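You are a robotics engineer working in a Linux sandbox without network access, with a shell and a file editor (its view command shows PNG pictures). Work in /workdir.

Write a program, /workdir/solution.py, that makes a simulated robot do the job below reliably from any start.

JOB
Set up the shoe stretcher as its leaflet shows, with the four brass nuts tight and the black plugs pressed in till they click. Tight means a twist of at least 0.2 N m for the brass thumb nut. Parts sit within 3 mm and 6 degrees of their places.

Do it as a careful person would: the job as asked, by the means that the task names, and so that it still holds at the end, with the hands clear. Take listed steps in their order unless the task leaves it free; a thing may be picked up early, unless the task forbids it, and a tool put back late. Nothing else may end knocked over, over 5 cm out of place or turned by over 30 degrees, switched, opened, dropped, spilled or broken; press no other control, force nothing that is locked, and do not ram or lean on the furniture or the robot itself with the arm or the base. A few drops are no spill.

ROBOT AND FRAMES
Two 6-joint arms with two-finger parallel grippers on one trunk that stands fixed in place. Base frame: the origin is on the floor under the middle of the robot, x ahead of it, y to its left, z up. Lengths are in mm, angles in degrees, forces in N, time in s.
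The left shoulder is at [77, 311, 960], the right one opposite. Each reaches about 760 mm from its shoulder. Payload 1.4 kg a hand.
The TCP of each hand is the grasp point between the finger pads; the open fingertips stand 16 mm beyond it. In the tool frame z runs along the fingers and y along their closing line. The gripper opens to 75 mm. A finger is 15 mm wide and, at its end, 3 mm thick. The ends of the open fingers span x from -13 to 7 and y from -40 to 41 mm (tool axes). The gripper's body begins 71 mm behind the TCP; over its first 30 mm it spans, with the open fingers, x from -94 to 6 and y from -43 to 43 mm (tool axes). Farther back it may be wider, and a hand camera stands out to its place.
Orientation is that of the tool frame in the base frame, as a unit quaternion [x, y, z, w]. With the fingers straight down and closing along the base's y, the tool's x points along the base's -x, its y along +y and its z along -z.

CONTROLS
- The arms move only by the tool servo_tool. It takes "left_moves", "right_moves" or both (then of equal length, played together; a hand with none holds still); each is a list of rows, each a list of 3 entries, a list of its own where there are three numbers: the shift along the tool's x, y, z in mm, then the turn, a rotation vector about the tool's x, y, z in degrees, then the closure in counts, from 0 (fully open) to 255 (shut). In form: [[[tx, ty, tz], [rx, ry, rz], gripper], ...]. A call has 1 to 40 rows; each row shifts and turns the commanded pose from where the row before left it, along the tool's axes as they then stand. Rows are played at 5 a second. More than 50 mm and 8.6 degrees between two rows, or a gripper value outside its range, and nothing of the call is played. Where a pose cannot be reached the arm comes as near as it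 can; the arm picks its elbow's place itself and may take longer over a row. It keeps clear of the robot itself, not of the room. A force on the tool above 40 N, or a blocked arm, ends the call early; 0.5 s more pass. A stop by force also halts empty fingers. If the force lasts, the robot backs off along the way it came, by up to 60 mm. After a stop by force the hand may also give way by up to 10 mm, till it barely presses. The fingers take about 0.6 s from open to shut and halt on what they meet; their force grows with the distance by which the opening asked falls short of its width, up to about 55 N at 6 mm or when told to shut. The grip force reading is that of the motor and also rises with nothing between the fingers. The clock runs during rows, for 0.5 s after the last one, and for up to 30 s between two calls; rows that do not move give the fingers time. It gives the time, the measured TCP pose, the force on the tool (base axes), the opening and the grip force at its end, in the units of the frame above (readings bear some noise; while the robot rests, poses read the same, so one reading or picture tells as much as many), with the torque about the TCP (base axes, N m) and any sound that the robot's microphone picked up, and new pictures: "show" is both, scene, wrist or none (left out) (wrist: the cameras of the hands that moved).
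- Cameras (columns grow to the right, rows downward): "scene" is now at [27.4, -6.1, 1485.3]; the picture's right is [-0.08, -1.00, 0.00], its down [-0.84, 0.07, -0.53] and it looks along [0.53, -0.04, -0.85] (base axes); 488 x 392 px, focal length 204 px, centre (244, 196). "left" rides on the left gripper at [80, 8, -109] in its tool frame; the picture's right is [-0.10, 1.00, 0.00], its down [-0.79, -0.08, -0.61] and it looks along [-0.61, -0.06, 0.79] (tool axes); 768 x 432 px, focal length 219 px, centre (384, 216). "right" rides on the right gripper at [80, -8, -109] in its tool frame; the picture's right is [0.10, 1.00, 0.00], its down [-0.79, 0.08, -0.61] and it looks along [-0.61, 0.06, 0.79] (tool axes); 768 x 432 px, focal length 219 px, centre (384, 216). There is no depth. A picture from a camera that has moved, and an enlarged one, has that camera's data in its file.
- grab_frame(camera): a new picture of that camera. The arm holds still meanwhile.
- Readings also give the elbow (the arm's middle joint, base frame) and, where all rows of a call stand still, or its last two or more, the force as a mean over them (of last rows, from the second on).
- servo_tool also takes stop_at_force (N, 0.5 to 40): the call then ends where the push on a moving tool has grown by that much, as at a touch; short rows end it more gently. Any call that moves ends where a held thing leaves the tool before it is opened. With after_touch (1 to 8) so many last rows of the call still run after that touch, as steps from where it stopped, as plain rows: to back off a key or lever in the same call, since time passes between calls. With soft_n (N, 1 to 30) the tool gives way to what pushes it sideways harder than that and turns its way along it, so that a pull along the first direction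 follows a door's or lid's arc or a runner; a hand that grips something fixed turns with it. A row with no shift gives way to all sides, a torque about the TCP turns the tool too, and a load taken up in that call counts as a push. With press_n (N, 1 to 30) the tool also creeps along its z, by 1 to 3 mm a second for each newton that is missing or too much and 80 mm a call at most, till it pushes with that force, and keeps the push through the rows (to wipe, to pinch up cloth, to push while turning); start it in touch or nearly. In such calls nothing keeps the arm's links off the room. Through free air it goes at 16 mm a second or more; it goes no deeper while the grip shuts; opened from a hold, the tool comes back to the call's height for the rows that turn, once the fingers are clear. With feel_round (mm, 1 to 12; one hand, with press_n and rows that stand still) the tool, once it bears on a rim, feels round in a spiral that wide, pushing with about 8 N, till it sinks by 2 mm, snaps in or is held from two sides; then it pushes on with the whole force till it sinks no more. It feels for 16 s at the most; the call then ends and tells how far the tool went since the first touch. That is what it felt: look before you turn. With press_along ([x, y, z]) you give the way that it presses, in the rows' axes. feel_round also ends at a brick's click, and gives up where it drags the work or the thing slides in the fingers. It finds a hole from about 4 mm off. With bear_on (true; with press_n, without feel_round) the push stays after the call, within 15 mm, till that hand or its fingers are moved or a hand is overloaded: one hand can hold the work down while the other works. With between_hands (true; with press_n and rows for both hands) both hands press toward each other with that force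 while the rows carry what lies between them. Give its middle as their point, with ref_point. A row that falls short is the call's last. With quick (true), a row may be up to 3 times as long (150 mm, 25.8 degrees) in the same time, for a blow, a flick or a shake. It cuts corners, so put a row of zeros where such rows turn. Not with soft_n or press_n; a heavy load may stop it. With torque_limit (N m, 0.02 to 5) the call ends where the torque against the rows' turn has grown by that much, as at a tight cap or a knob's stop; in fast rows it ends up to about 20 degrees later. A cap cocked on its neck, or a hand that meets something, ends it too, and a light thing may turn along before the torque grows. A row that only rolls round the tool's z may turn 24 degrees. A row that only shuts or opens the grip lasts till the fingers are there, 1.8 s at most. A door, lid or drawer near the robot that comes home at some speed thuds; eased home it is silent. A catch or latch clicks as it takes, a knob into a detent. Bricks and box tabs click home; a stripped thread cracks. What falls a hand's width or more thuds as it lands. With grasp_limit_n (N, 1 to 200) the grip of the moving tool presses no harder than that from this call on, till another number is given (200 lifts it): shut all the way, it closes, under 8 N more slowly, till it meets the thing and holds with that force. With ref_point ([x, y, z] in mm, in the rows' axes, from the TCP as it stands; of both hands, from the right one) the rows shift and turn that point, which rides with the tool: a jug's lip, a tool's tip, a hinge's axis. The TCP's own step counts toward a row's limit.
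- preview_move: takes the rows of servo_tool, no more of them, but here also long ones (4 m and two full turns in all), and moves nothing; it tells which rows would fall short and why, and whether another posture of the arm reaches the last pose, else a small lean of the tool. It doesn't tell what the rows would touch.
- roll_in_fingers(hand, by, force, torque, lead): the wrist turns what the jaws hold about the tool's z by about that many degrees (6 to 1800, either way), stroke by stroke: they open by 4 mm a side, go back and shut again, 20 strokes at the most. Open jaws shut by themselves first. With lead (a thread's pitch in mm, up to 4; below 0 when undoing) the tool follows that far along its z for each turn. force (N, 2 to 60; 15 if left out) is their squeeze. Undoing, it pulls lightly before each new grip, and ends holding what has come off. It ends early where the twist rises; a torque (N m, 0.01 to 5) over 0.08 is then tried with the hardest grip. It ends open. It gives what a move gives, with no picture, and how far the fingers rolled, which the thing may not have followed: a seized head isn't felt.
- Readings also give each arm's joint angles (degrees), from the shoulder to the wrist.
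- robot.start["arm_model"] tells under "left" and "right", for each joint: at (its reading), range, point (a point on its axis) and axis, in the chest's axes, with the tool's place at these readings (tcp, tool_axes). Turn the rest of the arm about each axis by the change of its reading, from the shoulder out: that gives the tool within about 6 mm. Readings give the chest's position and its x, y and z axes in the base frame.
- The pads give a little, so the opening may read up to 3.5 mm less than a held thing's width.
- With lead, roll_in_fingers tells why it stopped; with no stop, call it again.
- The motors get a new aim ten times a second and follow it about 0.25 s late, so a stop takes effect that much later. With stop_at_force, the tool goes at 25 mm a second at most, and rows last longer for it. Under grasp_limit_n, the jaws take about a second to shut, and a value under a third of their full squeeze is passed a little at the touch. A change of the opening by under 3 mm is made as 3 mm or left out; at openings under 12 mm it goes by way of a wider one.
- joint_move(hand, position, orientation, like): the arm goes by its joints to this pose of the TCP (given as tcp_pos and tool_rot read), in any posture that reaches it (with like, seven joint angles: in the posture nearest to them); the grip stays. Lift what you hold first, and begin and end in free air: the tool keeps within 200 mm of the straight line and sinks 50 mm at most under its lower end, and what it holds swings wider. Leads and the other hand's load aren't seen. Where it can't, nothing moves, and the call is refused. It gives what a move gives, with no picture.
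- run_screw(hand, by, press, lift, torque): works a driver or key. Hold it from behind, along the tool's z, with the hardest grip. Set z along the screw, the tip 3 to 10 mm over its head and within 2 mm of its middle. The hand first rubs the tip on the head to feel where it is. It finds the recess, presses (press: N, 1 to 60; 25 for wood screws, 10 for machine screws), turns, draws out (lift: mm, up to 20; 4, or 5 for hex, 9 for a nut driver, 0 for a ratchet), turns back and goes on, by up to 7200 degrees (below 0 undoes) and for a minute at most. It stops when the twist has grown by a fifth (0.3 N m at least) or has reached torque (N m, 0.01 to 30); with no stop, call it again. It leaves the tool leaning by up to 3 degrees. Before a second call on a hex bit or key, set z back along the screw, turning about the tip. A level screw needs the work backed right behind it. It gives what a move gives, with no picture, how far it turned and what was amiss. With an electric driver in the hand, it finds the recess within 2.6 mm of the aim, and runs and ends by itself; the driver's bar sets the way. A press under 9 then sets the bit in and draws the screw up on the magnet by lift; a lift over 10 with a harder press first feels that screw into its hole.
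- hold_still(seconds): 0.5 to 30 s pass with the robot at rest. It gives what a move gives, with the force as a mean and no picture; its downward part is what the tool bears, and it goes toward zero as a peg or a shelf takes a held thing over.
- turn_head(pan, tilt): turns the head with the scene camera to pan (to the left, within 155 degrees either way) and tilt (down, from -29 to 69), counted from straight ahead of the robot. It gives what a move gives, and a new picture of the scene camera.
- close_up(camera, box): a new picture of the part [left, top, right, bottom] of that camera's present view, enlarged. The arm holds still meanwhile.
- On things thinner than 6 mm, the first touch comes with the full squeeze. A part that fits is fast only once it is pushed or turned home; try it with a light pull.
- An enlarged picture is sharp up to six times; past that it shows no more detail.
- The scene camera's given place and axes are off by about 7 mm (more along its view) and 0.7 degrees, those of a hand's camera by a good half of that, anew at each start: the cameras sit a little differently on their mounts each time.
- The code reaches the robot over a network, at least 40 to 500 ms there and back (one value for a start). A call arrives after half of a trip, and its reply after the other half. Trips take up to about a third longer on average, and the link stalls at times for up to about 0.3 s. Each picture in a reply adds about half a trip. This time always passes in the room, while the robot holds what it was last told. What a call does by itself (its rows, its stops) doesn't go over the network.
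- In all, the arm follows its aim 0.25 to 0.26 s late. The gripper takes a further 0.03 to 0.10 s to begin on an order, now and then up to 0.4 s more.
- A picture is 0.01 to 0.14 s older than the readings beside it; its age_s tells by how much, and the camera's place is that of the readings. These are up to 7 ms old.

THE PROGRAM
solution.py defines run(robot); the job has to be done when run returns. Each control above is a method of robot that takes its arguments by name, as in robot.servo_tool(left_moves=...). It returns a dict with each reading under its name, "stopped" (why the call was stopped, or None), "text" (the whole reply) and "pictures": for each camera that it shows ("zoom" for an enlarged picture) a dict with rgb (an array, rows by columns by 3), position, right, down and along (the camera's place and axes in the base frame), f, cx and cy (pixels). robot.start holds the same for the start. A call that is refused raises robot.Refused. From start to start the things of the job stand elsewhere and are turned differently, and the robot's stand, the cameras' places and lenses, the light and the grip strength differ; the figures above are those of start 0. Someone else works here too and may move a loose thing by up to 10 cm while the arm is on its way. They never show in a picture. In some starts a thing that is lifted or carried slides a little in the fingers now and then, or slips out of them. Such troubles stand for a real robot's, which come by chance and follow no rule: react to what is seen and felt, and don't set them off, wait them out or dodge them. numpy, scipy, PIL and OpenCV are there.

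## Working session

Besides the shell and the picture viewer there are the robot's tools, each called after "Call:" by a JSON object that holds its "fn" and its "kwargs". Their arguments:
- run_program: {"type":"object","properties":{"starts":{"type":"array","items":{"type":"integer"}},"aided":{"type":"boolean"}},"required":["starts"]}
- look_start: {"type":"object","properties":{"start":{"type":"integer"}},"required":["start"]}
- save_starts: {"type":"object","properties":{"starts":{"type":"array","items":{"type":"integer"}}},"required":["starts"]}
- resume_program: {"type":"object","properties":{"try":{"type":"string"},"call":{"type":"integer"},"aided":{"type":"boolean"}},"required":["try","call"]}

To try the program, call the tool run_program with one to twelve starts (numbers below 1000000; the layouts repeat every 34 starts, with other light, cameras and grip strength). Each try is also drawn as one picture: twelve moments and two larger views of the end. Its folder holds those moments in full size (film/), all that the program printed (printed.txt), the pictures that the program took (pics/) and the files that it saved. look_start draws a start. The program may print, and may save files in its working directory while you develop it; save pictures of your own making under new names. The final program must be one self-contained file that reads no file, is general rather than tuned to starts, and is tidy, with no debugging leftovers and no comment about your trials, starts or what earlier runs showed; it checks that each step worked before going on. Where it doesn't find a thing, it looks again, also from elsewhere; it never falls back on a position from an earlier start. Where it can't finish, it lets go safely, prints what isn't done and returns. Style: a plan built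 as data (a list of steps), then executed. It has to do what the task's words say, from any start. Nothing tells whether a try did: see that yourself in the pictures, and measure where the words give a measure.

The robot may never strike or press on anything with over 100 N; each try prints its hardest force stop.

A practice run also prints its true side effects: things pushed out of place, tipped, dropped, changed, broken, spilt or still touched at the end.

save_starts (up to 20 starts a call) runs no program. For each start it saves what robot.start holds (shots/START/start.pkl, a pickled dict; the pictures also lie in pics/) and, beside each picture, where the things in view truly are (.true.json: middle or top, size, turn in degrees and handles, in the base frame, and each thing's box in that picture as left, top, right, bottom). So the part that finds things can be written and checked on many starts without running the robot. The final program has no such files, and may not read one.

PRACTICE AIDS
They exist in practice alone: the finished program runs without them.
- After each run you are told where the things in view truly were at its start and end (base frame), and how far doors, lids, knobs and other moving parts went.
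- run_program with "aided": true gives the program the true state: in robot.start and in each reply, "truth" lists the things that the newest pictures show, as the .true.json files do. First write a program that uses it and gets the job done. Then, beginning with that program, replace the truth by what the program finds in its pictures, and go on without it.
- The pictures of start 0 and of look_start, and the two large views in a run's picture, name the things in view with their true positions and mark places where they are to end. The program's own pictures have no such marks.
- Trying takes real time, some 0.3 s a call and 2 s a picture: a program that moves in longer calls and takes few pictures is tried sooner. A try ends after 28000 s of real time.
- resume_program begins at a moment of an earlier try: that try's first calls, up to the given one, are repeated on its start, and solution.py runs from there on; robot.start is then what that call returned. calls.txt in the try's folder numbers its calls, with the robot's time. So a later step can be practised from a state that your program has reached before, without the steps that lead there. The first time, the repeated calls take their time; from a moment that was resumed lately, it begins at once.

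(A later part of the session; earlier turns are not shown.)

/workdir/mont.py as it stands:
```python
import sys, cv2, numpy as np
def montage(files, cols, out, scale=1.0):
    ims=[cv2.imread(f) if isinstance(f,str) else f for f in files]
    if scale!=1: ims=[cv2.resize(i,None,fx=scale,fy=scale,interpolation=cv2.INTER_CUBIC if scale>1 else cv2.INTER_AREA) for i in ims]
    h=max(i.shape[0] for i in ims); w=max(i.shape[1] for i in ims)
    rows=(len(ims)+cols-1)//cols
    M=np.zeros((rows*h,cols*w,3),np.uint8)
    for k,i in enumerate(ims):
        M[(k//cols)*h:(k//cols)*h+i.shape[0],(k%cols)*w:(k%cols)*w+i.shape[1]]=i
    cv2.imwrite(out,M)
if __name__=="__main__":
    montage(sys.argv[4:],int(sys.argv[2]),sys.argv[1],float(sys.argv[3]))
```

Call:
{"fn": "run_program", "kwargs": {"starts": [3,6,7,12,15,0,2,5,8,11]}}

```text
start 3: the program ran to its end; ended at 3313 s after 1289 calls; force stops 0; side effects: none; picture: runs/053_start3/film.png
truly, at the start (base frame, mm): left outer toe half middle [462.0, 230.0, 753.0], turned -97.0 degrees; left inner toe half middle [440.0, 148.0, 753.0], turned -88.0 degrees; spreader wedge middle [201.0, 284.0, 753.0], turned -59.0 degrees; instep block middle [393.0, 369.0, 750.0], turned -4.0 degrees; heel riser middle [201.0, 176.0, 746.0], turned -146.0 degrees; heel block middle [310.0, 243.0, 757.0], turned 59.0 degrees; right outer toe half middle [443.0, -274.0, 753.0], turned -92.0 degrees; right inner toe half middle [448.0, -208.0, 753.0], turned -90.0 degrees; spreader wedge middle [194.0, -368.0, 753.0], turned -72.0 degrees; instep block middle [403.0, -389.0, 750.0], turned -74.0 degrees; heel riser middle [267.0, -192.0, 746.0], turned 31.0 degrees; heel block middle [245.0, -292.0, 757.0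], turned -92.0 degrees; pressure plug middle [279.0, 400.0, 749.0], turned 119.0 degrees; pressure plug middle [591.0, 429.0, 749.0], turned 96.0 degrees; brass thumb nut middle [199.0, -69.0, 747.0], turned 143.0 degrees; brass thumb nut middle [499.0, 298.0, 747.0], turned -44.0 degrees
truly, at the end (base frame, mm): left outer toe half middle [427.0, 71.0, 771.0], turned -90.0 degrees; left inner toe half middle [430.0, 22.0, 771.0], turned -90.0 degrees; spreader wedge middle [376.0, -86.0, 771.0], turned -90.0 degrees; instep block middle [380.0, 46.0, 794.0], turned -90.0 degrees; heel riser middle [276.0, -87.0, 764.0], turned -90.0 degrees; heel block middle [276.0, -86.0, 787.0], turned -90.0 degrees; right outer toe half middle [427.0, -111.0, 771.0], turned -90.0 degrees; right inner toe half middle [431.0, -62.0, 771.0], turned -90.0 degrees; spreader wedge middle [375.0, 46.0, 771.0], turned -90.0 degrees; instep block middle [380.0, -86.0, 794.0], turned -92.0 degrees; heel riser middle [276.0, 45.0, 764.0], turned -90.0 degrees; heel block middle [276.0, 47.0, 787.0], turned -90.0 degrees; pressure plug middle [430.0, 75.0, 786.0], turned 98.0 degrees; pressure plug middle [430.0, -115.0, 786.0], turned -138.0 degrees; brass thumb nut middle [366.0, -86.0, 811.0], turned 176.0 degrees; brass thumb nut middle [366.0, 46.0, 811.0], turned -125.0 degrees
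slip a nut over the heel post (left stretcher): the nut is not where it was
slip a nut over the heel post (right stretcher): no nut was found
slip a nut over the heel post (right stretcher): no nut was found
slip a nut over the heel post (right stretcher): no nut was found
slip a nut over the heel post (right stretcher): no nut was found
slip a nut over the heel post (right stretcher): no nut was found
slip a nut over the heel post (right stretcher): no nut was found
slip a nut over the heel post (right stretcher): no nut was found
slip a nut over the heel post (right stretcher): no nut was found
slip a nut over the heel post (right stretcher): no nut was found
slip a nut over the heel post (right stretcher): no nut was found
slip a nut over the heel post (right stretcher): no nut was found
slip a nut over the heel post (right stretcher): no nut was found
FAILED 31 slip a nut over the heel post (right stretcher)

start 6: the program ran to its end; ended at 2547 s after 971 calls; force stops 0; side effects: none; picture: runs/053_start6/film.png
truly, at the start (base frame, mm): left outer toe half middle [509.0, 317.0, 753.0], turned -98.0 degrees; left inner toe half middle [529.0, 210.0, 753.0], turned -108.0 degrees; spreader wedge middle [703.0, 261.0, 753.0], turned 46.0 degrees; instep block middle [583.0, 426.0, 750.0], turned 147.0 degrees; heel riser middle [348.0, 219.0, 746.0], turned -108.0 degrees; heel block middle [352.0, 311.0, 757.0], turned -106.0 degrees; right outer toe half middle [483.0, -227.0, 753.0], turned -91.0 degrees; right inner toe half middle [492.0, -128.0, 753.0], turned -95.0 degrees; spreader wedge middle [262.0, -129.0, 753.0], turned 32.0 degrees; instep block middle [574.0, -346.0, 750.0], turned -139.0 degrees; heel riser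 middle [353.0, -138.0, 746.0], turned -77.0 degrees; heel block middle [348.0, -233.0, 757.0], turned -92.0 degrees; pressure plug middle [263.0, 423.0, 749.0], turned -1.0 degrees; pressure plug middle [264.0, 108.0, 749.0], turned 120.0 degrees; brass thumb nut middle [262.0, 167.0, 747.0], turned 129.0 degrees; brass thumb nut middle [260.0, 51.0, 747.0], turned -170.0 degrees
truly, at the end (base frame, mm): left outer toe half middle [477.0, 121.0, 771.0], turned -90.0 degrees; left inner toe half middle [481.0, 72.0, 771.0], turned -90.0 degrees; spreader wedge middle [425.0, -36.0, 771.0], turned -90.0 degrees; instep block middle [430.0, -36.0, 794.0], turned -91.0 degrees; heel riser middle [326.0, 97.0, 764.0], turned -90.0 degrees; heel block middle [326.0, 96.0, 787.0], turned -90.0 degrees; right outer toe half middle [478.0, -61.0, 771.0], turned -90.0 degrees; right inner toe half middle [481.0, -12.0, 771.0], turned -90.0 degrees; spreader wedge middle [426.0, 96.0, 771.0], turned -92.0 degrees; instep block middle [430.0, 96.0, 794.0], turned -90.0 degrees; heel riser middle [327.0, -35.0, 764.0], turned -90.0 degrees; heel block middle [327.0, -36.0, 787.0], turned -90.0 degrees; pressure plug middle [480.0, 125.0, 786.0], turned 160.0 degrees; brass thumb nut middle [416.0, 96.0, 811.0], turned -38.0 degrees; brass thumb nut middle [316.0, -36.0, 811.0], turned 42.0 degrees; pressure plug middle [489.0, 70.0, 786.0], turned -138.0 degrees
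fit the spreader wedge (right stretcher): the wedge was missed
stand a plug in the outer toe half (right stretcher): no way to grip the plug was found
stand a plug in the outer toe half (right stretcher): no way to grip the plug was found
DONE

start 7: the program ran to its end; ended at 3006 s after 1241 calls; force stops 0; side effects: none; picture: runs/053_start7/film.png
truly, at the start (base frame, mm): left outer toe half middle [448.0, 246.0, 753.0], turned -103.0 degrees; left inner toe half middle [442.0, 140.0, 753.0], turned -94.0 degrees; spreader wedge middle [373.0, 400.0, 753.0], turned -6.0 degrees; instep block middle [484.0, 376.0, 750.0], turned -162.0 degrees; heel riser middle [286.0, 141.0, 746.0], turned -97.0 degrees; heel block middle [194.0, 226.0, 757.0], turned 2.0 degrees; right outer toe half middle [446.0, -263.0, 753.0], turned -99.0 degrees; right inner toe half middle [444.0, -177.0, 753.0], turned -82.0 degrees; spreader wedge middle [606.0, -311.0, 753.0], turned -27.0 degrees; instep block middle [512.0, -376.0, 750.0], turned -83.0 degrees; heel riser middle [295.0, -188.0, 746.0], turned -91.0 degrees; heel block middle [311.0, -308.0, 757.0], turned -84.0 degrees; pressure plug middle [608.0, 346.0, 749.0], turned 42.0 degrees; pressure plug middle [245.0, 397.0, 749.0], turned -87.0 degrees; brass thumb nut middle [196.0, -115.0, 747.0], turned 177.0 degrees; brass thumb nut middle [189.0, 151.0, 747.0], turned 21.0 degrees
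truly, at the end (base frame, mm): left outer toe half middle [427.0, 70.0, 771.0], turned -90.0 degrees; left inner toe half middle [431.0, 22.0, 771.0], turned -90.0 degrees; spreader wedge middle [375.0, 47.0, 771.0], turned -90.0 degrees; instep block middle [381.0, -86.0, 794.0], turned -91.0 degrees; heel riser middle [275.0, -86.0, 764.0], turned -90.0 degrees; heel block middle [275.0, -86.0, 787.0], turned -90.0 degrees; right outer toe half middle [428.0, -110.0, 771.0], turned -90.0 degrees; right inner toe half middle [431.0, -62.0, 771.0], turned -90.0 degrees; spreader wedge middle [375.0, -87.0, 771.0], turned -90.0 degrees; instep block middle [379.0, 46.0, 794.0], turned -91.0 degrees; heel riser middle [276.0, 46.0, 764.0], turned -90.0 degrees; heel block middle [276.0, 46.0, 787.0], turned -91.0 degrees; pressure plug middle [431.0, -115.0, 786.0], turned -122.0 degrees; pressure plug middle [439.0, 19.0, 786.0], turned 140.0 degrees; brass thumb nut middle [266.0, 46.0, 811.0], turned 12.0 degrees; brass thumb nut middle [366.0, 46.0, 811.0], turned -150.0 degrees
stand a plug in the outer toe half (right stretcher): the plug was missed
fit the heel block (right stretcher): the heel block was missed
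fit the heel block (right stretcher): the arm fell short
fit the heel block (right stretcher): the arm fell short
fit the heel block (right stretcher): the arm did not get to its place
fit the heel block (right stretcher): the arm did not get to its place
slip a nut over the heel post (right stretcher): no way to grip the nut was found
slip a nut over the heel post (right stretcher): no way to grip the nut was found
slip a nut over the heel post (right stretcher): no way to grip the nut was found
slip a nut over the heel post (right stretcher): no way to grip the nut was found
slip a nut over the heel post (right stretcher): no way to grip the nut was found
slip a nut over the heel post (right stretcher): no way to grip the nut was found
slip a nut over the heel post (right stretcher): no way to grip the nut was found
slip a nut over the heel post (right stretcher): no way to grip the nut was found
slip a nut over the heel post (right stretcher): no way to grip the nut was found
slip a nut over the heel post (right stretcher): no way to grip the nut was found
slip a nut over the heel post (right stretcher): no way to grip the nut was found
slip a nut over the heel post (right stretcher): no way to grip the nut was found
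FAILED 31 slip a nut over the heel post (right stretcher)

start 12: the program ran to its end; ended at 2216 s after 852 calls; force stops 0; side effects: none; picture: runs/053_start12/film.png
truly, at the start (base frame, mm): left outer toe half middle [610.0, 278.0, 753.0], turned -70.0 degrees; left inner toe half middle [579.0, 186.0, 753.0], turned -88.0 degrees; spreader wedge middle [755.0, 434.0, 753.0], turned -108.0 degrees; instep block middle [673.0, 410.0, 750.0], turned -94.0 degrees; heel riser middle [349.0, 185.0, 746.0], turned 8.0 degrees; heel block middle [407.0, 298.0, 757.0], turned -95.0 degrees; right outer toe half middle [597.0, -205.0, 753.0], turned -90.0 degrees; right inner toe half middle [602.0, -123.0, 753.0], turned -99.0 degrees; spreader wedge middle [540.0, -330.0, 753.0], turned -155.0 degrees; instep block middle [755.0, -267.0, 750.0], turned 165.0 degrees; heel riser middle [423.0, -130.0, 746.0], turned -106.0 degrees; heel block middle [454.0, -232.0, 757.0], turned -91.0 degrees; pressure plug middle [437.0, 164.0, 749.0], turned -121.0 degrees; pressure plug middle [494.0, 314.0, 749.0], turned 58.0 degrees; brass thumb nut middle [330.0, 339.0, 747.0], turned 130.0 degrees; brass thumb nut middle [532.0, 424.0, 747.0], turned 14.0 degrees
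truly, at the end (base frame, mm): left outer toe half middle [565.0, 353.0, 753.0], turned -87.0 degrees; left inner toe half middle [581.0, 72.0, 771.0], turned -90.0 degrees; spreader wedge middle [525.0, -36.0, 771.0], turned -90.0 degrees; instep block middle [673.0, 410.0, 750.0], turned -94.0 degrees; heel riser middle [425.0, 96.0, 764.0], turned -90.0 degrees; heel block middle [407.0, 298.0, 757.0], turned -95.0 degrees; right outer toe half middle [597.0, -205.0, 753.0], turned -90.0 degrees; right inner toe half middle [581.0, -12.0, 771.0], turned -90.0 degrees; spreader wedge middle [526.0, 97.0, 771.0], turned -90.0 degrees; instep block middle [755.0, -267.0, 750.0], turned 165.0 degrees; heel riser middle [427.0, -35.0, 764.0], turned -90.0 degrees; heel block middle [454.0, -232.0, 757.0], turned -91.0 degrees; pressure plug middle [437.0, 164.0, 749.0], turned -121.0 degrees; brass thumb nut middle [330.0, 339.0, 747.0], turned 130.0 degrees; pressure plug middle [721.0, -358.0, 749.0], turned 55.0 degrees; brass thumb nut middle [478.0, -370.0, 747.0], turned 160.0 degrees
fit the inner toe half (left stretcher): stopped in row 5 (left hand): the held thing left the tool; the commanded pose is now the measured one
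fit the inner toe half (left stretcher): stopped in row 5 (left hand): the held thing left the tool; the commanded pose is now the measured one
fit the outer toe half (left stretcher): stopped in row 10 (left hand): the held thing left the tool; the commanded pose is now the measured one
fit the outer toe half (left stretcher): the left outer toe is not where it was
fit the outer toe half (left stretcher): the left outer toe is not where it was
fit the outer toe half (left stretcher): the left outer toe is not where it was
fit the outer toe half (left stretcher): the left outer toe is not where it was
fit the outer toe half (left stretcher): the left outer toe is not where it was
fit the outer toe half (left stretcher): the left outer toe is not where it was
fit the outer toe half (left stretcher): the left outer toe is not where it was
fit the outer toe half (left stretcher): the left outer toe is not where it was
fit the outer toe half (left stretcher): the left outer toe is not where it was
fit the outer toe half (left stretcher): the left outer toe is not where it was
fit the outer toe half (left stretcher): the left outer toe is not where it was
FAILED 10 fit the outer toe half (left stretcher)

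start 15: the program ran to its end; ended at 2435 s after 888 calls; force stops 1, the hardest at 40 N; side effects: none; picture: runs/053_start15/film.png
truly, at the start (base frame, mm): left outer toe half middle [531.0, 154.0, 753.0], turned -94.0 degrees; left inner toe half middle [530.0, 88.0, 753.0], turned -91.0 degrees; spreader wedge middle [282.0, 175.0, 753.0], turned 176.0 degrees; instep block middle [682.0, 224.0, 750.0], turned -54.0 degrees; heel riser middle [397.0, 91.0, 746.0], turned -87.0 degrees; heel block middle [283.0, 42.0, 757.0], turned -27.0 degrees; right outer toe half middle [588.0, -343.0, 753.0], turned -94.0 degrees; right inner toe half middle [538.0, -221.0, 753.0], turned -86.0 degrees; spreader wedge middle [291.0, -433.0, 753.0], turned 63.0 degrees; instep block middle [744.0, -390.0, 750.0], turned 6.0 degrees; heel riser middle [384.0, -250.0, 746.0], turned -122.0 degrees; heel block middle [410.0, -352.0, 757.0], turned -85.0 degrees; pressure plug middle [360.0, 164.0, 749.0], turned -177.0 degrees; pressure plug middle [509.0, 246.0, 749.0], turned 98.0 degrees; brass thumb nut middle [377.0, 216.0, 747.0], turned 104.0 degrees; brass thumb nut middle [311.0, 320.0, 747.0], turned 151.0 degrees
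truly, at the end (base frame, mm): left outer toe half middle [527.0, 20.0, 771.0], turned -90.0 degrees; left inner toe half middle [531.0, -27.0, 771.0], turned -90.0 degrees; spreader wedge middle [475.0, -136.0, 771.0], turned -91.0 degrees; instep block middle [480.0, -4.0, 794.0], turned -93.0 degrees; heel riser middle [377.0, -136.0, 764.0], turned -92.0 degrees; heel block middle [376.0, -4.0, 787.0], turned -93.0 degrees; right outer toe half middle [528.0, -161.0, 771.0], turned -90.0 degrees; right inner toe half middle [530.0, -113.0, 771.0], turned -90.0 degrees; spreader wedge middle [475.0, -4.0, 771.0], turned -90.0 degrees; instep block middle [481.0, -137.0, 794.0], turned -91.0 degrees; heel riser middle [376.0, -4.0, 764.0], turned -91.0 degrees; heel block middle [376.0, -136.0, 787.0], turned -93.0 degrees; pressure plug middle [530.0, -165.0, 786.0], turned -134.0 degrees; brass thumb nut middle [466.0, -4.0, 811.0], turned 38.0 degrees; brass thumb nut middle [366.0, -136.0, 811.0], turned 68.0 degrees; pressure plug middle [538.0, -110.0, 786.0], turned -115.0 degrees
stand a plug in the inner toe half (right stretcher): stopped in row 6 (right hand): the force on the tool passed its limit at 40 N (the readings are from after the stop); the commanded pose is now the measured one
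DONE

start 0: the program ran to its end; ended at 2654 s after 957 calls; force stops 0; side effects: none; picture: runs/053_start0/film.png
truly, at the start (base frame, mm): left outer toe half middle [616.0, 264.0, 753.0], turned -90.0 degrees; left inner toe half middle [627.0, 164.0, 753.0], turned -91.0 degrees; spreader wedge middle [702.0, 347.0, 753.0], turned 163.0 degrees; instep block middle [586.0, 365.0, 750.0], turned -16.0 degrees; heel riser middle [483.0, 220.0, 746.0], turned -94.0 degrees; heel block middle [347.0, 375.0, 757.0], turned 3.0 degrees; right outer toe half middle [690.0, -279.0, 753.0], turned -88.0 degrees; right inner toe half middle [621.0, -177.0, 753.0], turned -96.0 degrees; spreader wedge middle [481.0, -284.0, 753.0], turned 18.0 degrees; instep block middle [553.0, -285.0, 750.0], turned 8.0 degrees; heel riser middle [387.0, -185.0, 746.0], turned 106.0 degrees; heel block middle [401.0, -303.0, 757.0], turned -90.0 degrees; pressure plug middle [331.0, 269.0, 749.0], turned 94.0 degrees; pressure plug middle [514.0, 396.0, 749.0], turned 61.0 degrees; brass thumb nut middle [460.0, 119.0, 747.0], turned 109.0 degrees; brass thumb nut middle [342.0, 6.0, 747.0], turned 72.0 degrees
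truly, at the end (base frame, mm): left outer toe half middle [577.0, 72.0, 771.0], turned -90.0 degrees; left inner toe half middle [581.0, 22.0, 771.0], turned -90.0 degrees; spreader wedge middle [525.0, -86.0, 771.0], turned -90.0 degrees; instep block middle [530.0, 46.0, 794.0], turned -90.0 degrees; heel riser middle [426.0, 46.0, 764.0], turned -91.0 degrees; heel block middle [426.0, 46.0, 787.0], turned -90.0 degrees; right outer toe half middle [578.0, -110.0, 771.0], turned -90.0 degrees; right inner toe half middle [581.0, -63.0, 771.0], turned -90.0 degrees; spreader wedge middle [525.0, 47.0, 771.0], turned -90.0 degrees; instep block middle [530.0, -86.0, 794.0], turned -90.0 degrees; heel riser middle [427.0, -85.0, 764.0], turned -90.0 degrees; heel block middle [427.0, -86.0, 787.0], turned -90.0 degrees; pressure plug middle [580.0, 76.0, 786.0], turned 140.0 degrees; pressure plug middle [581.0, -115.0, 786.0], turned 137.0 degrees; brass thumb nut middle [416.0, -86.0, 811.0], turned 129.0 degrees; brass thumb nut middle [516.0, 46.0, 811.0], turned 2.0 degrees
fit the spreader wedge (right stretcher): the wedge is not seen in the hand
DONE

start 2: the program ran to its end; ended at 2436 s after 934 calls; force stops 0; side effects: none; picture: runs/053_start2/film.png
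truly, at the start (base frame, mm): left outer toe half middle [535.0, 233.0, 753.0], turned -89.0 degrees; left inner toe half middle [582.0, 159.0, 753.0], turned -97.0 degrees; spreader wedge middle [302.0, 270.0, 753.0], turned -174.0 degrees; instep block middle [533.0, 378.0, 750.0], turned 14.0 degrees; heel riser middle [308.0, 161.0, 746.0], turned -106.0 degrees; heel block middle [244.0, 420.0, 757.0], turned 8.0 degrees; right outer toe half middle [524.0, -296.0, 753.0], turned -73.0 degrees; right inner toe half middle [495.0, -177.0, 753.0], turned -82.0 degrees; spreader wedge middle [297.0, -423.0, 753.0], turned 78.0 degrees; instep block middle [581.0, -391.0, 750.0], turned 91.0 degrees; heel riser middle [315.0, -189.0, 746.0], turned 83.0 degrees; heel block middle [322.0, -299.0, 757.0], turned 15.0 degrees; pressure plug middle [675.0, 273.0, 749.0], turned 25.0 degrees; pressure plug middle [478.0, 301.0, 749.0], turned 37.0 degrees; brass thumb nut middle [254.0, -30.0, 747.0], turned 27.0 degrees; brass thumb nut middle [463.0, 361.0, 747.0], turned 55.0 degrees
truly, at the end (base frame, mm): left outer toe half middle [477.0, 71.0, 771.0], turned -90.0 degrees; left inner toe half middle [480.0, 23.0, 771.0], turned -90.0 degrees; spreader wedge middle [425.0, -86.0, 771.0], turned -90.0 degrees; instep block middle [430.0, 46.0, 794.0], turned -90.0 degrees; heel riser middle [325.0, 47.0, 764.0], turned -90.0 degrees; heel block middle [327.0, -86.0, 787.0], turned -92.0 degrees; right outer toe half middle [478.0, -110.0, 771.0], turned -90.0 degrees; right inner toe half middle [481.0, -63.0, 771.0], turned -90.0 degrees; spreader wedge middle [425.0, 46.0, 771.0], turned -89.0 degrees; instep block middle [429.0, -86.0, 794.0], turned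 -91.0 degrees; heel riser middle [326.0, -86.0, 764.0], turned -90.0 degrees; heel block middle [326.0, 47.0, 787.0], turned -90.0 degrees; pressure plug middle [481.0, -114.0, 786.0], turned -100.0 degrees; pressure plug middle [487.0, 20.0, 786.0], turned 98.0 degrees; brass thumb nut middle [316.0, -86.0, 811.0], turned -156.0 degrees; brass thumb nut middle [416.0, 46.0, 811.0], turned -10.0 degrees
fit the heel block (right stretcher): stopped in row 11 (left hand): the held thing left the tool; the commanded pose is now the measured one
DONE

start 5: the program ran to its end; ended at 2496 s after 940 calls; force stops 0; side effects: none; picture: runs/053_start5/film.png
truly, at the start (base frame, mm): left outer toe half middle [547.0, 230.0, 753.0], turned -87.0 degrees; left inner toe half middle [535.0, 135.0, 753.0], turned -88.0 degrees; spreader wedge middle [562.0, 357.0, 753.0], turned -97.0 degrees; instep block middle [653.0, 340.0, 750.0], turned -170.0 degrees; heel riser middle [398.0, 145.0, 746.0], turned -72.0 degrees; heel block middle [374.0, 252.0, 757.0], turned -3.0 degrees; right outer toe half middle [543.0, -325.0, 753.0], turned -86.0 degrees; right inner toe half middle [553.0, -215.0, 753.0], turned -97.0 degrees; spreader wedge middle [705.0, -258.0, 753.0], turned -61.0 degrees; instep block middle [684.0, -388.0, 750.0], turned 39.0 degrees; heel riser middle [413.0, -203.0, 746.0], turned -85.0 degrees; heel block middle [340.0, -290.0, 757.0], turned -98.0 degrees; pressure plug middle [292.0, 293.0, 749.0], turned 108.0 degrees; pressure plug middle [571.0, 299.0, 749.0], turned -149.0 degrees; brass thumb nut middle [296.0, 153.0, 747.0], turned 109.0 degrees; brass thumb nut middle [311.0, 349.0, 747.0], turned 111.0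 degrees
truly, at the end (base frame, mm): left outer toe half middle [528.0, 71.0, 771.0], turned -90.0 degrees; left inner toe half middle [530.0, 22.0, 771.0], turned -90.0 degrees; spreader wedge middle [476.0, 46.0, 771.0], turned -90.0 degrees; instep block middle [480.0, 46.0, 794.0], turned -91.0 degrees; heel riser middle [376.0, -86.0, 764.0], turned -90.0 degrees; heel block middle [376.0, 46.0, 787.0], turned -90.0 degrees; right outer toe half middle [528.0, -111.0, 771.0], turned -90.0 degrees; right inner toe half middle [531.0, -62.0, 771.0], turned -90.0 degrees; spreader wedge middle [476.0, -85.0, 771.0], turned -90.0 degrees; instep block middle [480.0, -86.0, 794.0], turned -90.0 degrees; heel riser middle [376.0, 46.0, 764.0], turned -90.0 degrees; heel block middle [377.0, -86.0, 787.0], turned -93.0 degrees; brass thumb nut middle [466.0, -86.0, 811.0], turned 48.0 degrees; brass thumb nut middle [366.0, 46.0, 811.0], turned -18.0 degrees; pressure plug middle [538.0, -60.0, 786.0], turned -113.0 degrees; pressure plug middle [530.0, -115.0, 786.0], turned -150.0 degrees
fit the heel riser (right stretcher): the hand did not get to its place
DONE

start 8: the program ran to its end; ended at 2847 s after 1150 calls; force stops 0; side effects: none; picture: runs/053_start8/film.png
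truly, at the start (base frame, mm): left outer toe half middle [577.0, 221.0, 753.0], turned -77.0 degrees; left inner toe half middle [630.0, 120.0, 753.0], turned -97.0 degrees; spreader wedge middle [407.0, 204.0, 753.0], turned 96.0 degrees; instep block middle [640.0, 322.0, 750.0], turned 166.0 degrees; heel riser middle [479.0, 106.0, 746.0], turned 141.0 degrees; heel block middle [340.0, 101.0, 757.0], turned -157.0 degrees; right outer toe half middle [597.0, -358.0, 753.0], turned -80.0 degrees; right inner toe half middle [598.0, -258.0, 753.0], turned -90.0 degrees; spreader wedge middle [465.0, -230.0, 753.0], turned -32.0 degrees; instep block middle [747.0, -438.0, 750.0], turned 56.0 degrees; heel riser middle [347.0, -449.0, 746.0], turned 179.0 degrees; heel block middle [437.0, -330.0, 757.0], turned -66.0 degrees; pressure plug middle [336.0, 16.0, 749.0], turned -135.0 degrees; brass thumb nut middle [346.0, -30.0, 747.0], turned 155.0 degrees; brass thumb nut middle [342.0, 334.0, 747.0], turned -118.0 degrees; pressure plug middle [337.0, -292.0, 749.0], turned 102.0 degrees
truly, at the end (base frame, mm): left outer toe half middle [578.0, 21.0, 771.0], turned -90.0 degrees; left inner toe half middle [581.0, -28.0, 771.0], turned -90.0 degrees; spreader wedge middle [526.0, -136.0, 771.0], turned -90.0 degrees; instep block middle [529.0, -4.0, 794.0], turned -90.0 degrees; heel riser middle [427.0, -4.0, 764.0], turned -89.0 degrees; heel block middle [426.0, -3.0, 787.0], turned -90.0 degrees; right outer toe half middle [578.0, -162.0, 771.0], turned -90.0 degrees; right inner toe half middle [580.0, -113.0, 771.0], turned -90.0 degrees; spreader wedge middle [525.0, -3.0, 771.0], turned -90.0 degrees; instep block middle [529.0, -136.0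, 794.0], turned -90.0 degrees; heel riser middle [426.0, -136.0, 764.0], turned 90.0 degrees; heel block middle [426.0, -136.0, 787.0], turned -90.0 degrees; pressure plug middle [588.0, -31.0, 786.0], turned 114.0 degrees; pressure plug middle [580.0, 25.0, 786.0], turned 141.0 degrees; brass thumb nut middle [516.0, -4.0, 811.0], turned 71.0 degrees; brass thumb nut middle [416.0, -136.0, 811.0], turned 146.0 degrees
fit the heel riser (right stretcher): stopped in row 7 (right hand): the held thing left the tool; the commanded pose is now the measured one
press the outer plug till it clicks (left stretcher): the plug did not click
fit the heel block (right stretcher): stopped in row 6 (right hand): the held thing left the tool; the commanded pose is now the measured one
DONE

start 11: the program ran to its end; ended at 2726 s after 1008 calls; force stops 0; side effects: none; picture: runs/053_start11/film.png
truly, at the start (base frame, mm): left outer toe half middle [556.0, 181.0, 753.0], turned -77.0 degrees; left inner toe half middle [561.0, 84.0, 753.0], turned -87.0 degrees; spreader wedge middle [324.0, 328.0, 753.0], turned 88.0 degrees; instep block middle [606.0, 342.0, 750.0], turned 10.0 degrees; heel riser middle [415.0, 157.0, 746.0], turned -89.0 degrees; heel block middle [323.0, 93.0, 757.0], turned 79.0 degrees; right outer toe half middle [539.0, -325.0, 753.0], turned -91.0 degrees; right inner toe half middle [559.0, -219.0, 753.0], turned -93.0 degrees; spreader wedge middle [271.0, -405.0, 753.0], turned 139.0 degrees; instep block middle [568.0, -412.0, 750.0], turned -101.0 degrees; heel riser middle [379.0, -231.0, 746.0], turned -103.0 degrees; heel block middle [406.0, -343.0, 757.0], turned -76.0 degrees; pressure plug middle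 [549.0, 273.0, 749.0], turned 147.0 degrees; pressure plug middle [466.0, 254.0, 749.0], turned -30.0 degrees; brass thumb nut middle [286.0, -66.0, 747.0], turned -177.0 degrees; brass thumb nut middle [309.0, 204.0, 747.0], turned 1.0 degrees
truly, at the end (base frame, mm): left outer toe half middle [528.0, 21.0, 771.0], turned -90.0 degrees; left inner toe half middle [530.0, -27.0, 771.0], turned -90.0 degrees; spreader wedge middle [476.0, -4.0, 771.0], turned -90.0 degrees; instep block middle [480.0, -136.0, 794.0], turned -92.0 degrees; heel riser middle [377.0, -4.0, 764.0], turned -90.0 degrees; heel block middle [376.0, -4.0, 787.0], turned -90.0 degrees; right outer toe half middle [527.0, -161.0, 771.0], turned -91.0 degrees; right inner toe half middle [530.0, -112.0, 771.0], turned -90.0 degrees; spreader wedge middle [476.0, -135.0, 771.0], turned -91.0 degrees; instep block middle [481.0, -4.0, 794.0], turned -90.0 degrees; heel riser middle [376.0, -136.0, 764.0], turned -90.0 degrees; heel block middle [375.0, -136.0, 787.0], turned -90.0 degrees; pressure plug middle [537.0, -29.0, 786.0], turned 116.0 degrees; pressure plug middle [531.0, 26.0, 786.0], turned 138.0 degrees; brass thumb nut middle [466.0, -4.0, 811.0], turned 150.0 degrees; brass thumb nut middle [366.0, -4.0, 811.0], turned -51.0 degrees
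fit the spreader wedge (right stretcher): the wedge could not be held the right way
DONE
```

```bash
cd /workdir; cd runs/053_start12; grep -n "STEP 9\b" notes.txt; awk '/STEP 9 /{f=1} f' notes.txt | head -70 | cut -c1-220
```

```text
171:310 STEP 9 fit the inner toe half (right stretcher) True clock 681 cpu 1
310 STEP 9 fit the inner toe half (right stretcher) True clock 681 cpu 1
310 CHECKPOINT s9
310 route left outer toe left 6.75 None True
314 loose left outer toe 1.14 4.25 0.00 [ 0.5  1.  -0.3]
314 route left outer toe left 6.75 None True
316 sink [-0.8 -0.3  0.9] [0. 0. 0.]
317 sink [ 2.1 -1.   1.9] [-0.4 -0.3  0.5]
318 gripped 40.60 42.52
320 held left outer toe 1.00 1.00 [ 0.5  0.3 -0.1  0.1 -0.4 -0.2]
320 fit cost 4.08
321    ! servo_tool stopped in row 10 (left hand): the held thing left the tool; the commanded pose is now the measured one
323 TROUBLE fit the outer toe half (left stretcher) stopped in row 10 (left hand): the held thing left the tool; the commanded pose is now the measured one
360 route left outer toe left 10.56 None False
363 loose left outer toe 0.34 1.56 0.00 [ 0.6 -1.7  0.6]
365 loose left outer toe 0.36 1.82 0.00 [-0.7 -2.3  0.9]
366 round [(np.float64(1.2), array([-0.4, -3.8,  9.8]))]
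367 loose left outer toe 0.58 2.92 0.00 [ 1.  -1.4 -0.5]
367 TROUBLE fit the outer toe half (left stretcher) the left outer toe is not where it was
403 route left outer toe left 7.34 None True
406 loose left outer toe 0.40 1.71 0.00 [-1.3 -4.3 -3.3]
408 loose left outer toe 0.29 1.48 0.00 [ 0.8 -3.5 -0. ]
409 round [(np.float64(1.25), array([-13.3,   3.9,  10.3]))]
410 loose left outer toe 0.57 2.86 0.00 [ 1.4 -2.2  1.5]
410 TROUBLE fit the outer toe half (left stretcher) the left outer toe is not where it was
446 route left outer toe left 10.34 None True
449 loose left outer toe 0.42 1.80 0.00 [-1.3 -3.9 -3.7]
451 loose left outer toe 0.27 1.41 0.00 [ 1.  -2.6 -0.4]
452 round [(np.float64(1.2), array([-13.3,   4.7,   8.6]))]
453 loose left outer toe 0.54 2.72 0.00 [ 1.5 -2.8  1.8]
453 TROUBLE fit the outer toe half (left stretcher) the left outer toe is not where it was
489 route left outer toe left 12.50 None True
492 loose left outer toe 0.71 1.59 0.00 [-2.9 -6.9  7.6]
494 loose left outer toe 0.26 1.33 0.00 [ 0.4 -2.9 -0.4]
495 round [(np.float64(1.28), array([-13.8,   4.2,  10.9]))]
496 loose left outer toe 0.58 2.90 0.00 [ 0.9 -1.9  1.8]
496 TROUBLE fit the outer toe half (left stretcher) the left outer toe is not where it was
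532 route left outer toe left 12.66 None False
535 loose left outer toe 0.40 1.56 0.00 [-1.2 -2.7 -2.1]
537 loose left outer toe 0.27 1.38 0.00 [ 0.9 -2.9 -0.4]
538 round [(np.float64(1.19), array([-15.1,   4.1,   0. ]))]
539 loose left outer toe 0.39 1.97 0.00 [-0.1 -0.   0. ]
539 TROUBLE fit the outer toe half (left stretcher) the left outer toe is not where it was
575 route left outer toe left 12.81 None True
578 loose left outer toe 0.46 1.97 0.00 [-0.2 -3.5 -3.2]
580 loose left outer toe 0.33 1.69 0.00 [-0.3 -2.1 -1.2]
581 round [(np.float64(1.29), array([-13.2,   5.7,   9.2]))]
582 loose left outer toe 0.47 2.39 0.00 [ 1.1 -1.9  1.6]
582 TROUBLE fit the outer toe half (left stretcher) the left outer toe is not where it was
618 route left outer toe left 10.23 [21.7 12.5  0. ] None
621 loose left outer toe 0.56 1.36 0.00 [-1.3 -0.6 -0.6]
623 loose left outer toe 0.27 1.40 0.00 [ 1.  -2.6 -0.5]
624 round [(np.float64(1.2), array([-13.3,   4.7,   8.5]))]
625 loose left outer toe 0.65 3.25 0.00 [ 2.  -2.6  1.5]
625 route left outer toe left 12.73 None False
628 loose left outer toe 0.74 2.77 0.00 [ 2.8 -1.7 -4.9]
628 route left outer toe left 12.63 None False
631 sink [-0.2 -2.4  1.8] [0. 0. 0.]
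632 sink [ 0.1 -1.6 -0.3] [-1.2 -0.6  1. ]
633 gripped 41.20 54.71
635 held left outer toe 0.17 0.11 [ 1.2  0.5  1.5 -0.8  2.2  0.5]
635 held left outer toe 0.59 0.40 [  3.9  -3.9   3.1  -3.7  -7.3 -10.9]
635 set down 0.23 9.27 [  32.  258. -100.]
637 laid [ 3.6  1.5 -1.  -0.4  0.5  0.3] [ 2.1 -1.4  6. ]
639 route left outer toe left 6.92 None True
642 loose left outer toe 0.68 3.02 0.00 [ -4.6   0.3 -12. ]
642 route left outer toe left 9.15 None True
644 sink [-2.4 -1.3  2.5] [0. 0. 0.]
645 sink [-1.1  0.1  1.1] [ 0.  -1.5  1.4]
646 gripped 41.20 42.52
648 held left outer toe 0.55 0.39 [-2.  -0.4 -1.9 -2.1  9.6  0.1]
```

View /workdir/runs/053_start12/film.png

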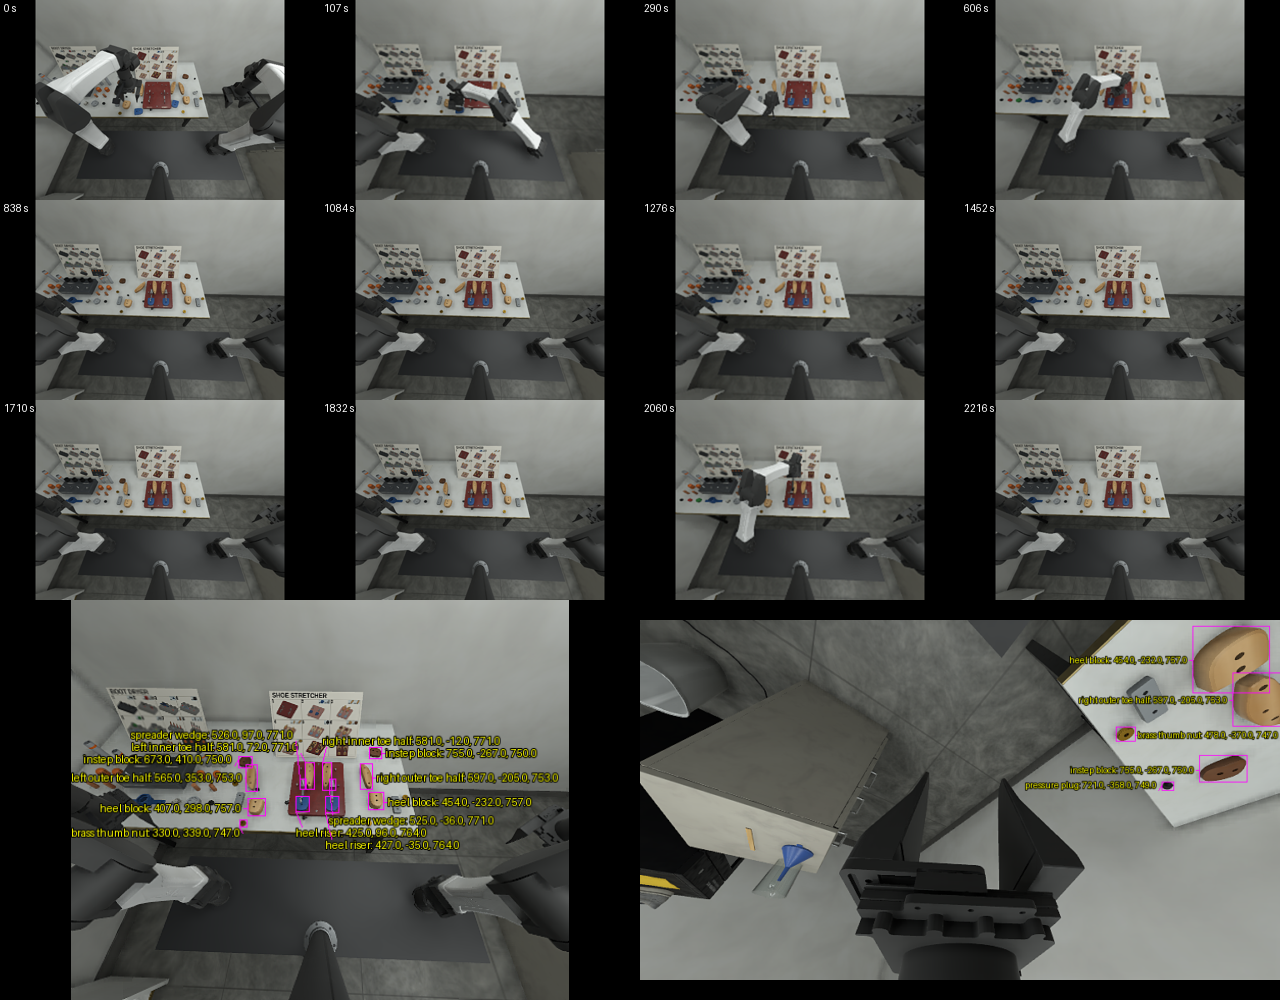

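```bash
cd /workdir && ls runs/053_start12/ov | tr '\n' ' ' | cut -c1-1500; python3 mont.py v/m.png 2 0.8 runs/053_start12/ov/{0314,0363,0365,0367,0628,0642}.jpg
```

```text
0013.jpg 0015.jpg 0017.jpg 0019.jpg 0021.jpg 0023.jpg 0025.jpg 0027.jpg 0031.jpg 0033.jpg 0035.jpg 0037.jpg 0039.jpg 0041.jpg 0043.jpg 0045.jpg 0048.jpg 0055.jpg 0057.jpg 0058.jpg 0066.jpg 0069.jpg 0077.jpg 0084.jpg 0090.jpg 0092.jpg 0093.jpg 0101.jpg 0104.jpg 0110.jpg 0112.jpg 0113.jpg 0121.jpg 0125.jpg 0139.jpg 0147.jpg 0151.jpg 0157.jpg 0161.jpg 0162.jpg 0170.jpg 0173.jpg 0195.jpg 0215.jpg 0220.jpg 0223.jpg 0229.jpg 0244.jpg 0264.jpg 0269.jpg 0272.jpg 0279.jpg 0281.jpg 0282.jpg 0290.jpg 0294.jpg 0300.jpg 0302.jpg 0303.jpg 0310.jpg 0314.jpg 0320.jpg 0335.jpg 0351.jpg 0355.jpg 0360.jpg 0363.jpg 0365.jpg 0366.jpg 0367.jpg 0378.jpg 0394.jpg 0398.jpg 0403.jpg 0406.jpg 0408.jpg 0409.jpg 0410.jpg 0421.jpg 0437.jpg 0441.jpg 0446.jpg 0449.jpg 0451.jpg 0452.jpg 0453.jpg 0464.jpg 0480.jpg 0484.jpg 0489.jpg 0492.jpg 0494.jpg 0495.jpg 0496.jpg 0507.jpg 0523.jpg 0527.jpg 0532.jpg 0535.jpg 0537.jpg 0538.jpg 0539.jpg 0550.jpg 0566.jpg 0570.jpg 0575.jpg 0578.jpg 0580.jpg 0581.jpg 0582.jpg 0593.jpg 0609.jpg 0613.jpg 0618.jpg 0621.jpg 0623.jpg 0624.jpg 0625.jpg 0628.jpg 0635.jpg 0642.jpg 0648.jpg 0655.jpg 0657.jpg 0658.jpg 0659.jpg 0665.jpg 0672.jpg 0674.jpg 0675.jpg 0676.jpg 0687.jpg 0703.jpg 0707.jpg 0712.jpg 0715.jpg 0717.jpg 0718.jpg 0719.jpg 0730.jpg 0746.jpg 0750.jpg 0755.jpg 0758.jpg 0760.jpg 0761.jpg 0762.jpg 0773.jpg 0789.jpg 0793.jpg 0798.jpg 0801.jpg 0803.jpg 0804.jpg 0805.jpg 0816.jpg 0832.jpg 0836.jpg 0841.jpg 0846.jpg 0849.jpg 0850.jpg 0851.jpg 
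```

View /workdir/v/m.png

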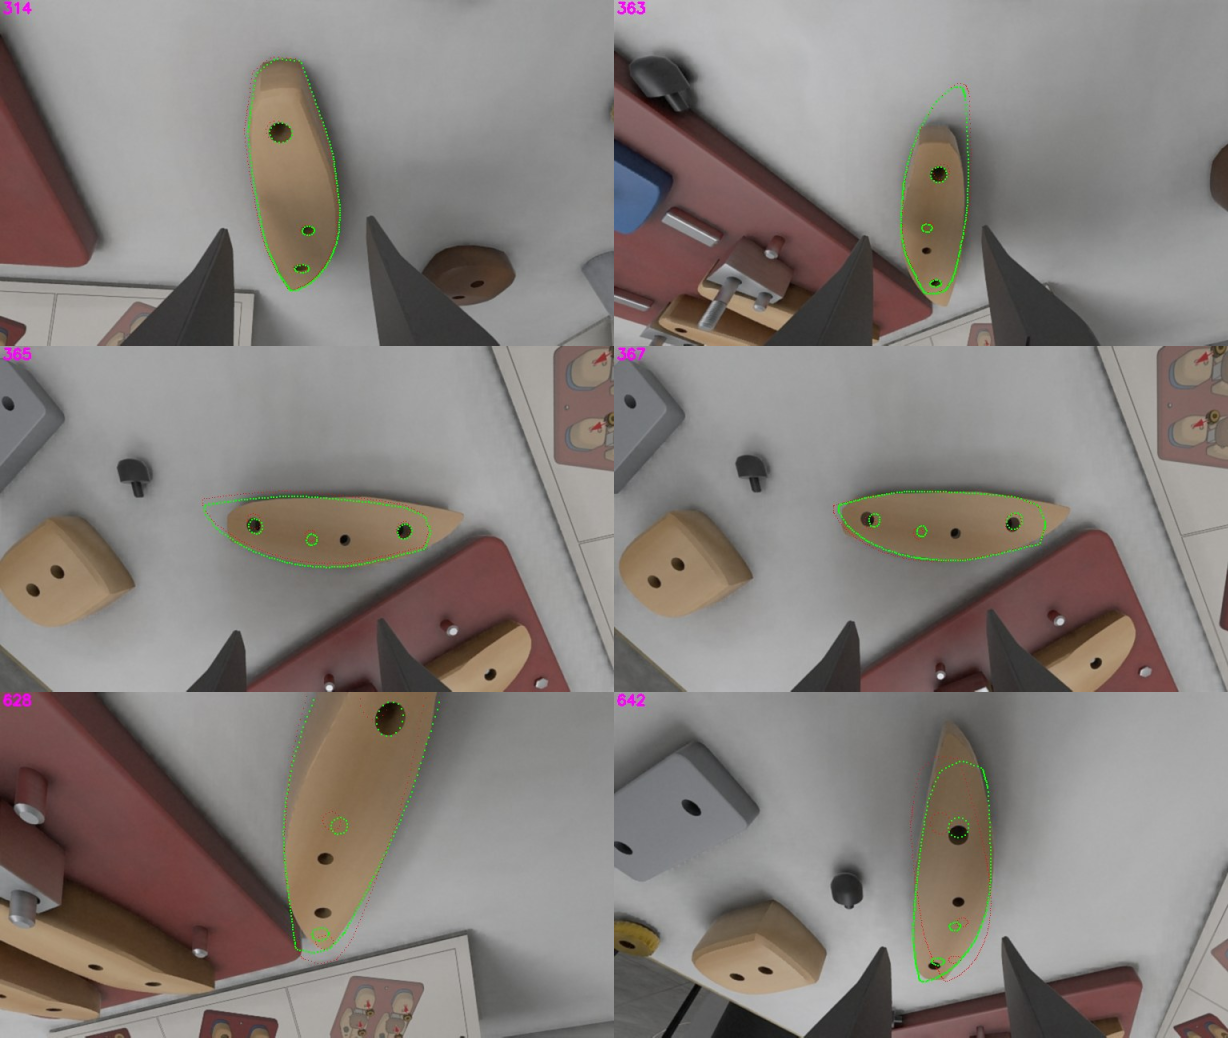

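```bash
cd /workdir/runs/053_start3; grep -n "STEP" notes.txt | awk '{print $1,$3,$(NF-2),$NF}' | tr '\n' ';'; echo; awk '/STEP 28 /{f=1} f' notes.txt | head -60 | cut -c1-220; grep -n "nut" notes.txt | head -40 | cut -c1-200
```

```text
1:12 0 0 16;10:27 1 61 1;19:43 2 98 1;21:45 3 103 0;41:72 4 160 1;71:113 5 254 2;110:163 6 357 4;147:212 7 469 4;163:232 8 511 1;185:262 9 579 3;202:284 10 624 2;220:308 11 670 2;252:347 12 765 6;263:361 13 790 0;294:401 14 880 4;305:415 15 904 0;334:451 16 993 4;345:465 17 1019 0;374:503 18 1118 5;385:517 19 1142 0;407:554 20 1245 13;425:577 21 1299 2;442:598 22 1345 1;461:620 23 1401 1;481:647 24 1463 1;498:670 25 1514 4;530:726 26 1745 1;547:748 27 1794 3;577:802 28 2036 1;598:861 29 2174 7;628:916 30 2410 1;642:1288 31 3303 41;
802 STEP 28 tighten the instep nut (right stretcher) True clock 2036 cpu 1
802 CHECKPOINT s28
802 route nut left 1.90 None True
806 loose nut 0.00 0.00 0.00 [-0.  0.  0.]
808 loose nut 0.19 1.47 0.00 [9.3 0.6 1.1]
809 round []
809 TROUBLE slip a nut over the heel post (left stretcher) the nut is not where it was
842 route nut right 2.55 None True
845 loose nut 1.15 7.16 0.00 [-0.3 -2.5 -0. ]
845 route nut right 2.30 None True
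847 sink [-0.8  1.4  0.2] [0. 0. 0.]
848 sink [-0.5  0.7 -0.2] [-0.5  0.8  0.1]
849 touched 26.50
850 gripped 25.70 27.00
852 held nut 0.98 0.00 [ 1.  -0.  -0.4 -0.  -1.9  0.1]
852 fit cost 1.19
854 plate 0.69 0.04 108.10 [ 0.7 -0.3  0.3 -0.1  0.1  0. ]
855 held nut 1.00 0.00 [ 0.2 -0.1 -0.3  0.1 -1.1  0.2]
857 peck [ 0.1  1.  -4.7] [0. 0.] [0. 0. 0.] [-0.  -0.1  0.1] [0.8 0.6 3.3]
858 down 0 3 [ 1.8 -0.4  0.8 -0.2 -0.6  0.1] [-0.1  0.8  5.2]
861 fitted nut 0.92 0.00 87.88 [ 0.3 -0.4  2.9 -0.1 -0.  -0. ]
861 STEP 29 slip a nut over the heel post (left stretcher) True clock 2174 cpu 7
861 CHECKPOINT s29
861 strokes left 32 180.00
865 plate 0.73 0.90 343.21 [-0.2  0.5  0.3 -0.2 -0.1  0. ]
866 sink [ 1.   0.4 -0.5] [0. 0. 0.]
868 stroke None 0.05 26.10
870 back [-0.4 -1.   0.6] [ 0.   0.6 -0.3]
872 stroke None 0.06 25.70
874 back [-0.5 -0.1  0.7] [-0.1  0.2 -0.1]
876 stroke None 0.08 25.70
878 back [-1.9  0.1  0.4] [-0.3  0.2  0.1]
880 stroke None 0.09 25.70
882 back [-0.9  0.3  0.9] [-0.8  0.2  0.3]
884 stroke None 0.07 25.70
886 back [-0.7  0.5  0.1] [-1.1  0.3  0.5]
888 stroke None 0.08 25.40
890 back [0.1 0.2 1. ] [-1.3  0.4  0.6]
892 stroke None 0.07 25.70
894 back [-0.5  0.9  0.3] [-1.3  0.5  0.9]
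896 stroke None 0.04 25.70
898 back [-0.5  1.5 -0.2] [-1.4  0.8  0.9]
900 stroke None 0.10 25.40
902 back [0.1 0.7 1. ] [-1.6  1.2  0.9]
904    ! servo_tool stopped in row 16 (left hand): the torque grew by the amount asked; the commanded pose is now the measured one
906 stroke stopped in row 16 (left hand): the torque grew by the amount asked; the commanded pose is now the measured one 0.00 25.40
908 back [ 0.5 -2.1 -0.6] [-1.6  1.4  1.2]
910 wind 0.45
911 wind 0.54
912 wind 0.63
916 fitted nut 1.00 1.00 112.79 [ 0.2  0.9  0.4 -0.9  0.4  0. ]
916 STEP 30 tighten the heel nut (left stretcher) True clock 2410 cpu 1
916 CHECKPOINT s30
947 TROUBLE slip a nut over the heel post (right stretcher) no nut was found
978 TROUBLE slip a nut over the heel post (right stretcher) no nut was found
1009 TROUBLE slip a nut over the heel post (right stretcher) no nut was found
1040 TROUBLE slip a nut over the heel post (right stretcher) no nut was found
1071 TROUBLE slip a nut over the heel post (right stretcher) no nut was found
1102 TROUBLE slip a nut over the heel post (right stretcher) no nut was found
1133 TROUBLE slip a nut over the heel post (right stretcher) no nut was found
387:517 route nut left 17.45 None False
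390:525 loose nut 1.15 1.71 0.00 [-0.  -0.6  0. ]
391:527 loose nut 1.00 2.60 0.00 [0.4 0.5 0. ]
392:527 route nut right 23.86 None False
395:535 loose nut 1.15 4.54 0.00 [-0.9  0.3 -0. ]
396:535 route nut right 16.27 None True
407:554 STEP 20 move the nuts that the blocks would shut in True clock 1245 cpu 13
483:647 route nut left 0.40 None True
484:651 loose nut 1.12 7.35 0.00 [-0.1  1.  -0. ]
485:651 route nut left 0.40 None True
492:662 held nut 0.99 1.00 [ 0.2  0.3  0.8 -0.2 -0.   0.4]
495:665 held nut 1.00 1.00 [ 0.2  0.1 -0.2 -0.3 -0.3  0.9]
497:670 fitted nut 0.97 0.88 109.99 [ 0.1  0.5  0.8 -0.5 -0.2  0. ]
498:670 STEP 25 slip a nut over the instep post (left stretcher) True clock 1514 cpu 4
529:726 fitted nut 1.00 1.00 112.80 [ 0.1  0.9  1.9 -1.1  0.3 -0. ]
530:726 STEP 26 tighten the instep nut (left stretcher) True clock 1745 cpu 1
532:726 route nut right 0.40 None True
533:730 loose nut 1.12 7.34 0.00 [-4.3  6.6 -0. ]
534:730 route nut right 0.40 None True
540:739 held nut 1.00 1.00 [-0.1 -0.  -0.1  0.2 -0.2  0.6]
543:742 held nut 1.00 1.00 [ 0.   0.   0.   0.2 -0.1  0.3]
546:748 fitted nut 1.00 1.00 112.77 [ 0.1  0.7  0.9 -0.5 -0.1 -0. ]
547:748 STEP 27 slip a nut over the instep post (right stretcher) True clock 1794 cpu 3
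576:802 fitted nut 0.99 0.94 111.11 [-0.7 -0.5  1.1  0.1 -0.5  0. ]
577:802 STEP 28 tighten the instep nut (right stretcher) True clock 2036 cpu 1
579:802 route nut left 1.90 None True
580:806 loose nut 0.00 0.00 0.00 [-0.  0.  0.]
581:808 loose nut 0.19 1.47 0.00 [9.3 0.6 1.1]
583:809 TROUBLE slip a nut over the heel post (left stretcher) the nut is not where it was
584:842 route nut right 2.55 None True
585:845 loose nut 1.15 7.16 0.00 [-0.3 -2.5 -0. ]
586:845 route nut right 2.30 None True
591:852 held nut 0.98 0.00 [ 1.  -0.  -0.4 -0.  -1.9  0.1]
594:855 held nut 1.00 0.00 [ 0.2 -0.1 -0.3  0.1 -1.1  0.2]
597:861 fitted nut 0.92 0.00 87.88 [ 0.3 -0.4  2.9 -0.1 -0.  -0. ]
598:861 STEP 29 slip a nut over the heel post (left stretcher) True clock 2174 cpu 7
627:916 fitted nut 1.00 1.00 112.79 [ 0.2  0.9  0.4 -0.9  0.4  0. ]
628:916 STEP 30 tighten the heel nut (left stretcher) True clock 2410 cpu 1
630:947 TROUBLE slip a nut over the heel post (right stretcher) no nut was found
631:978 TROUBLE slip a nut over the heel post (right stretcher) no nut was found
```

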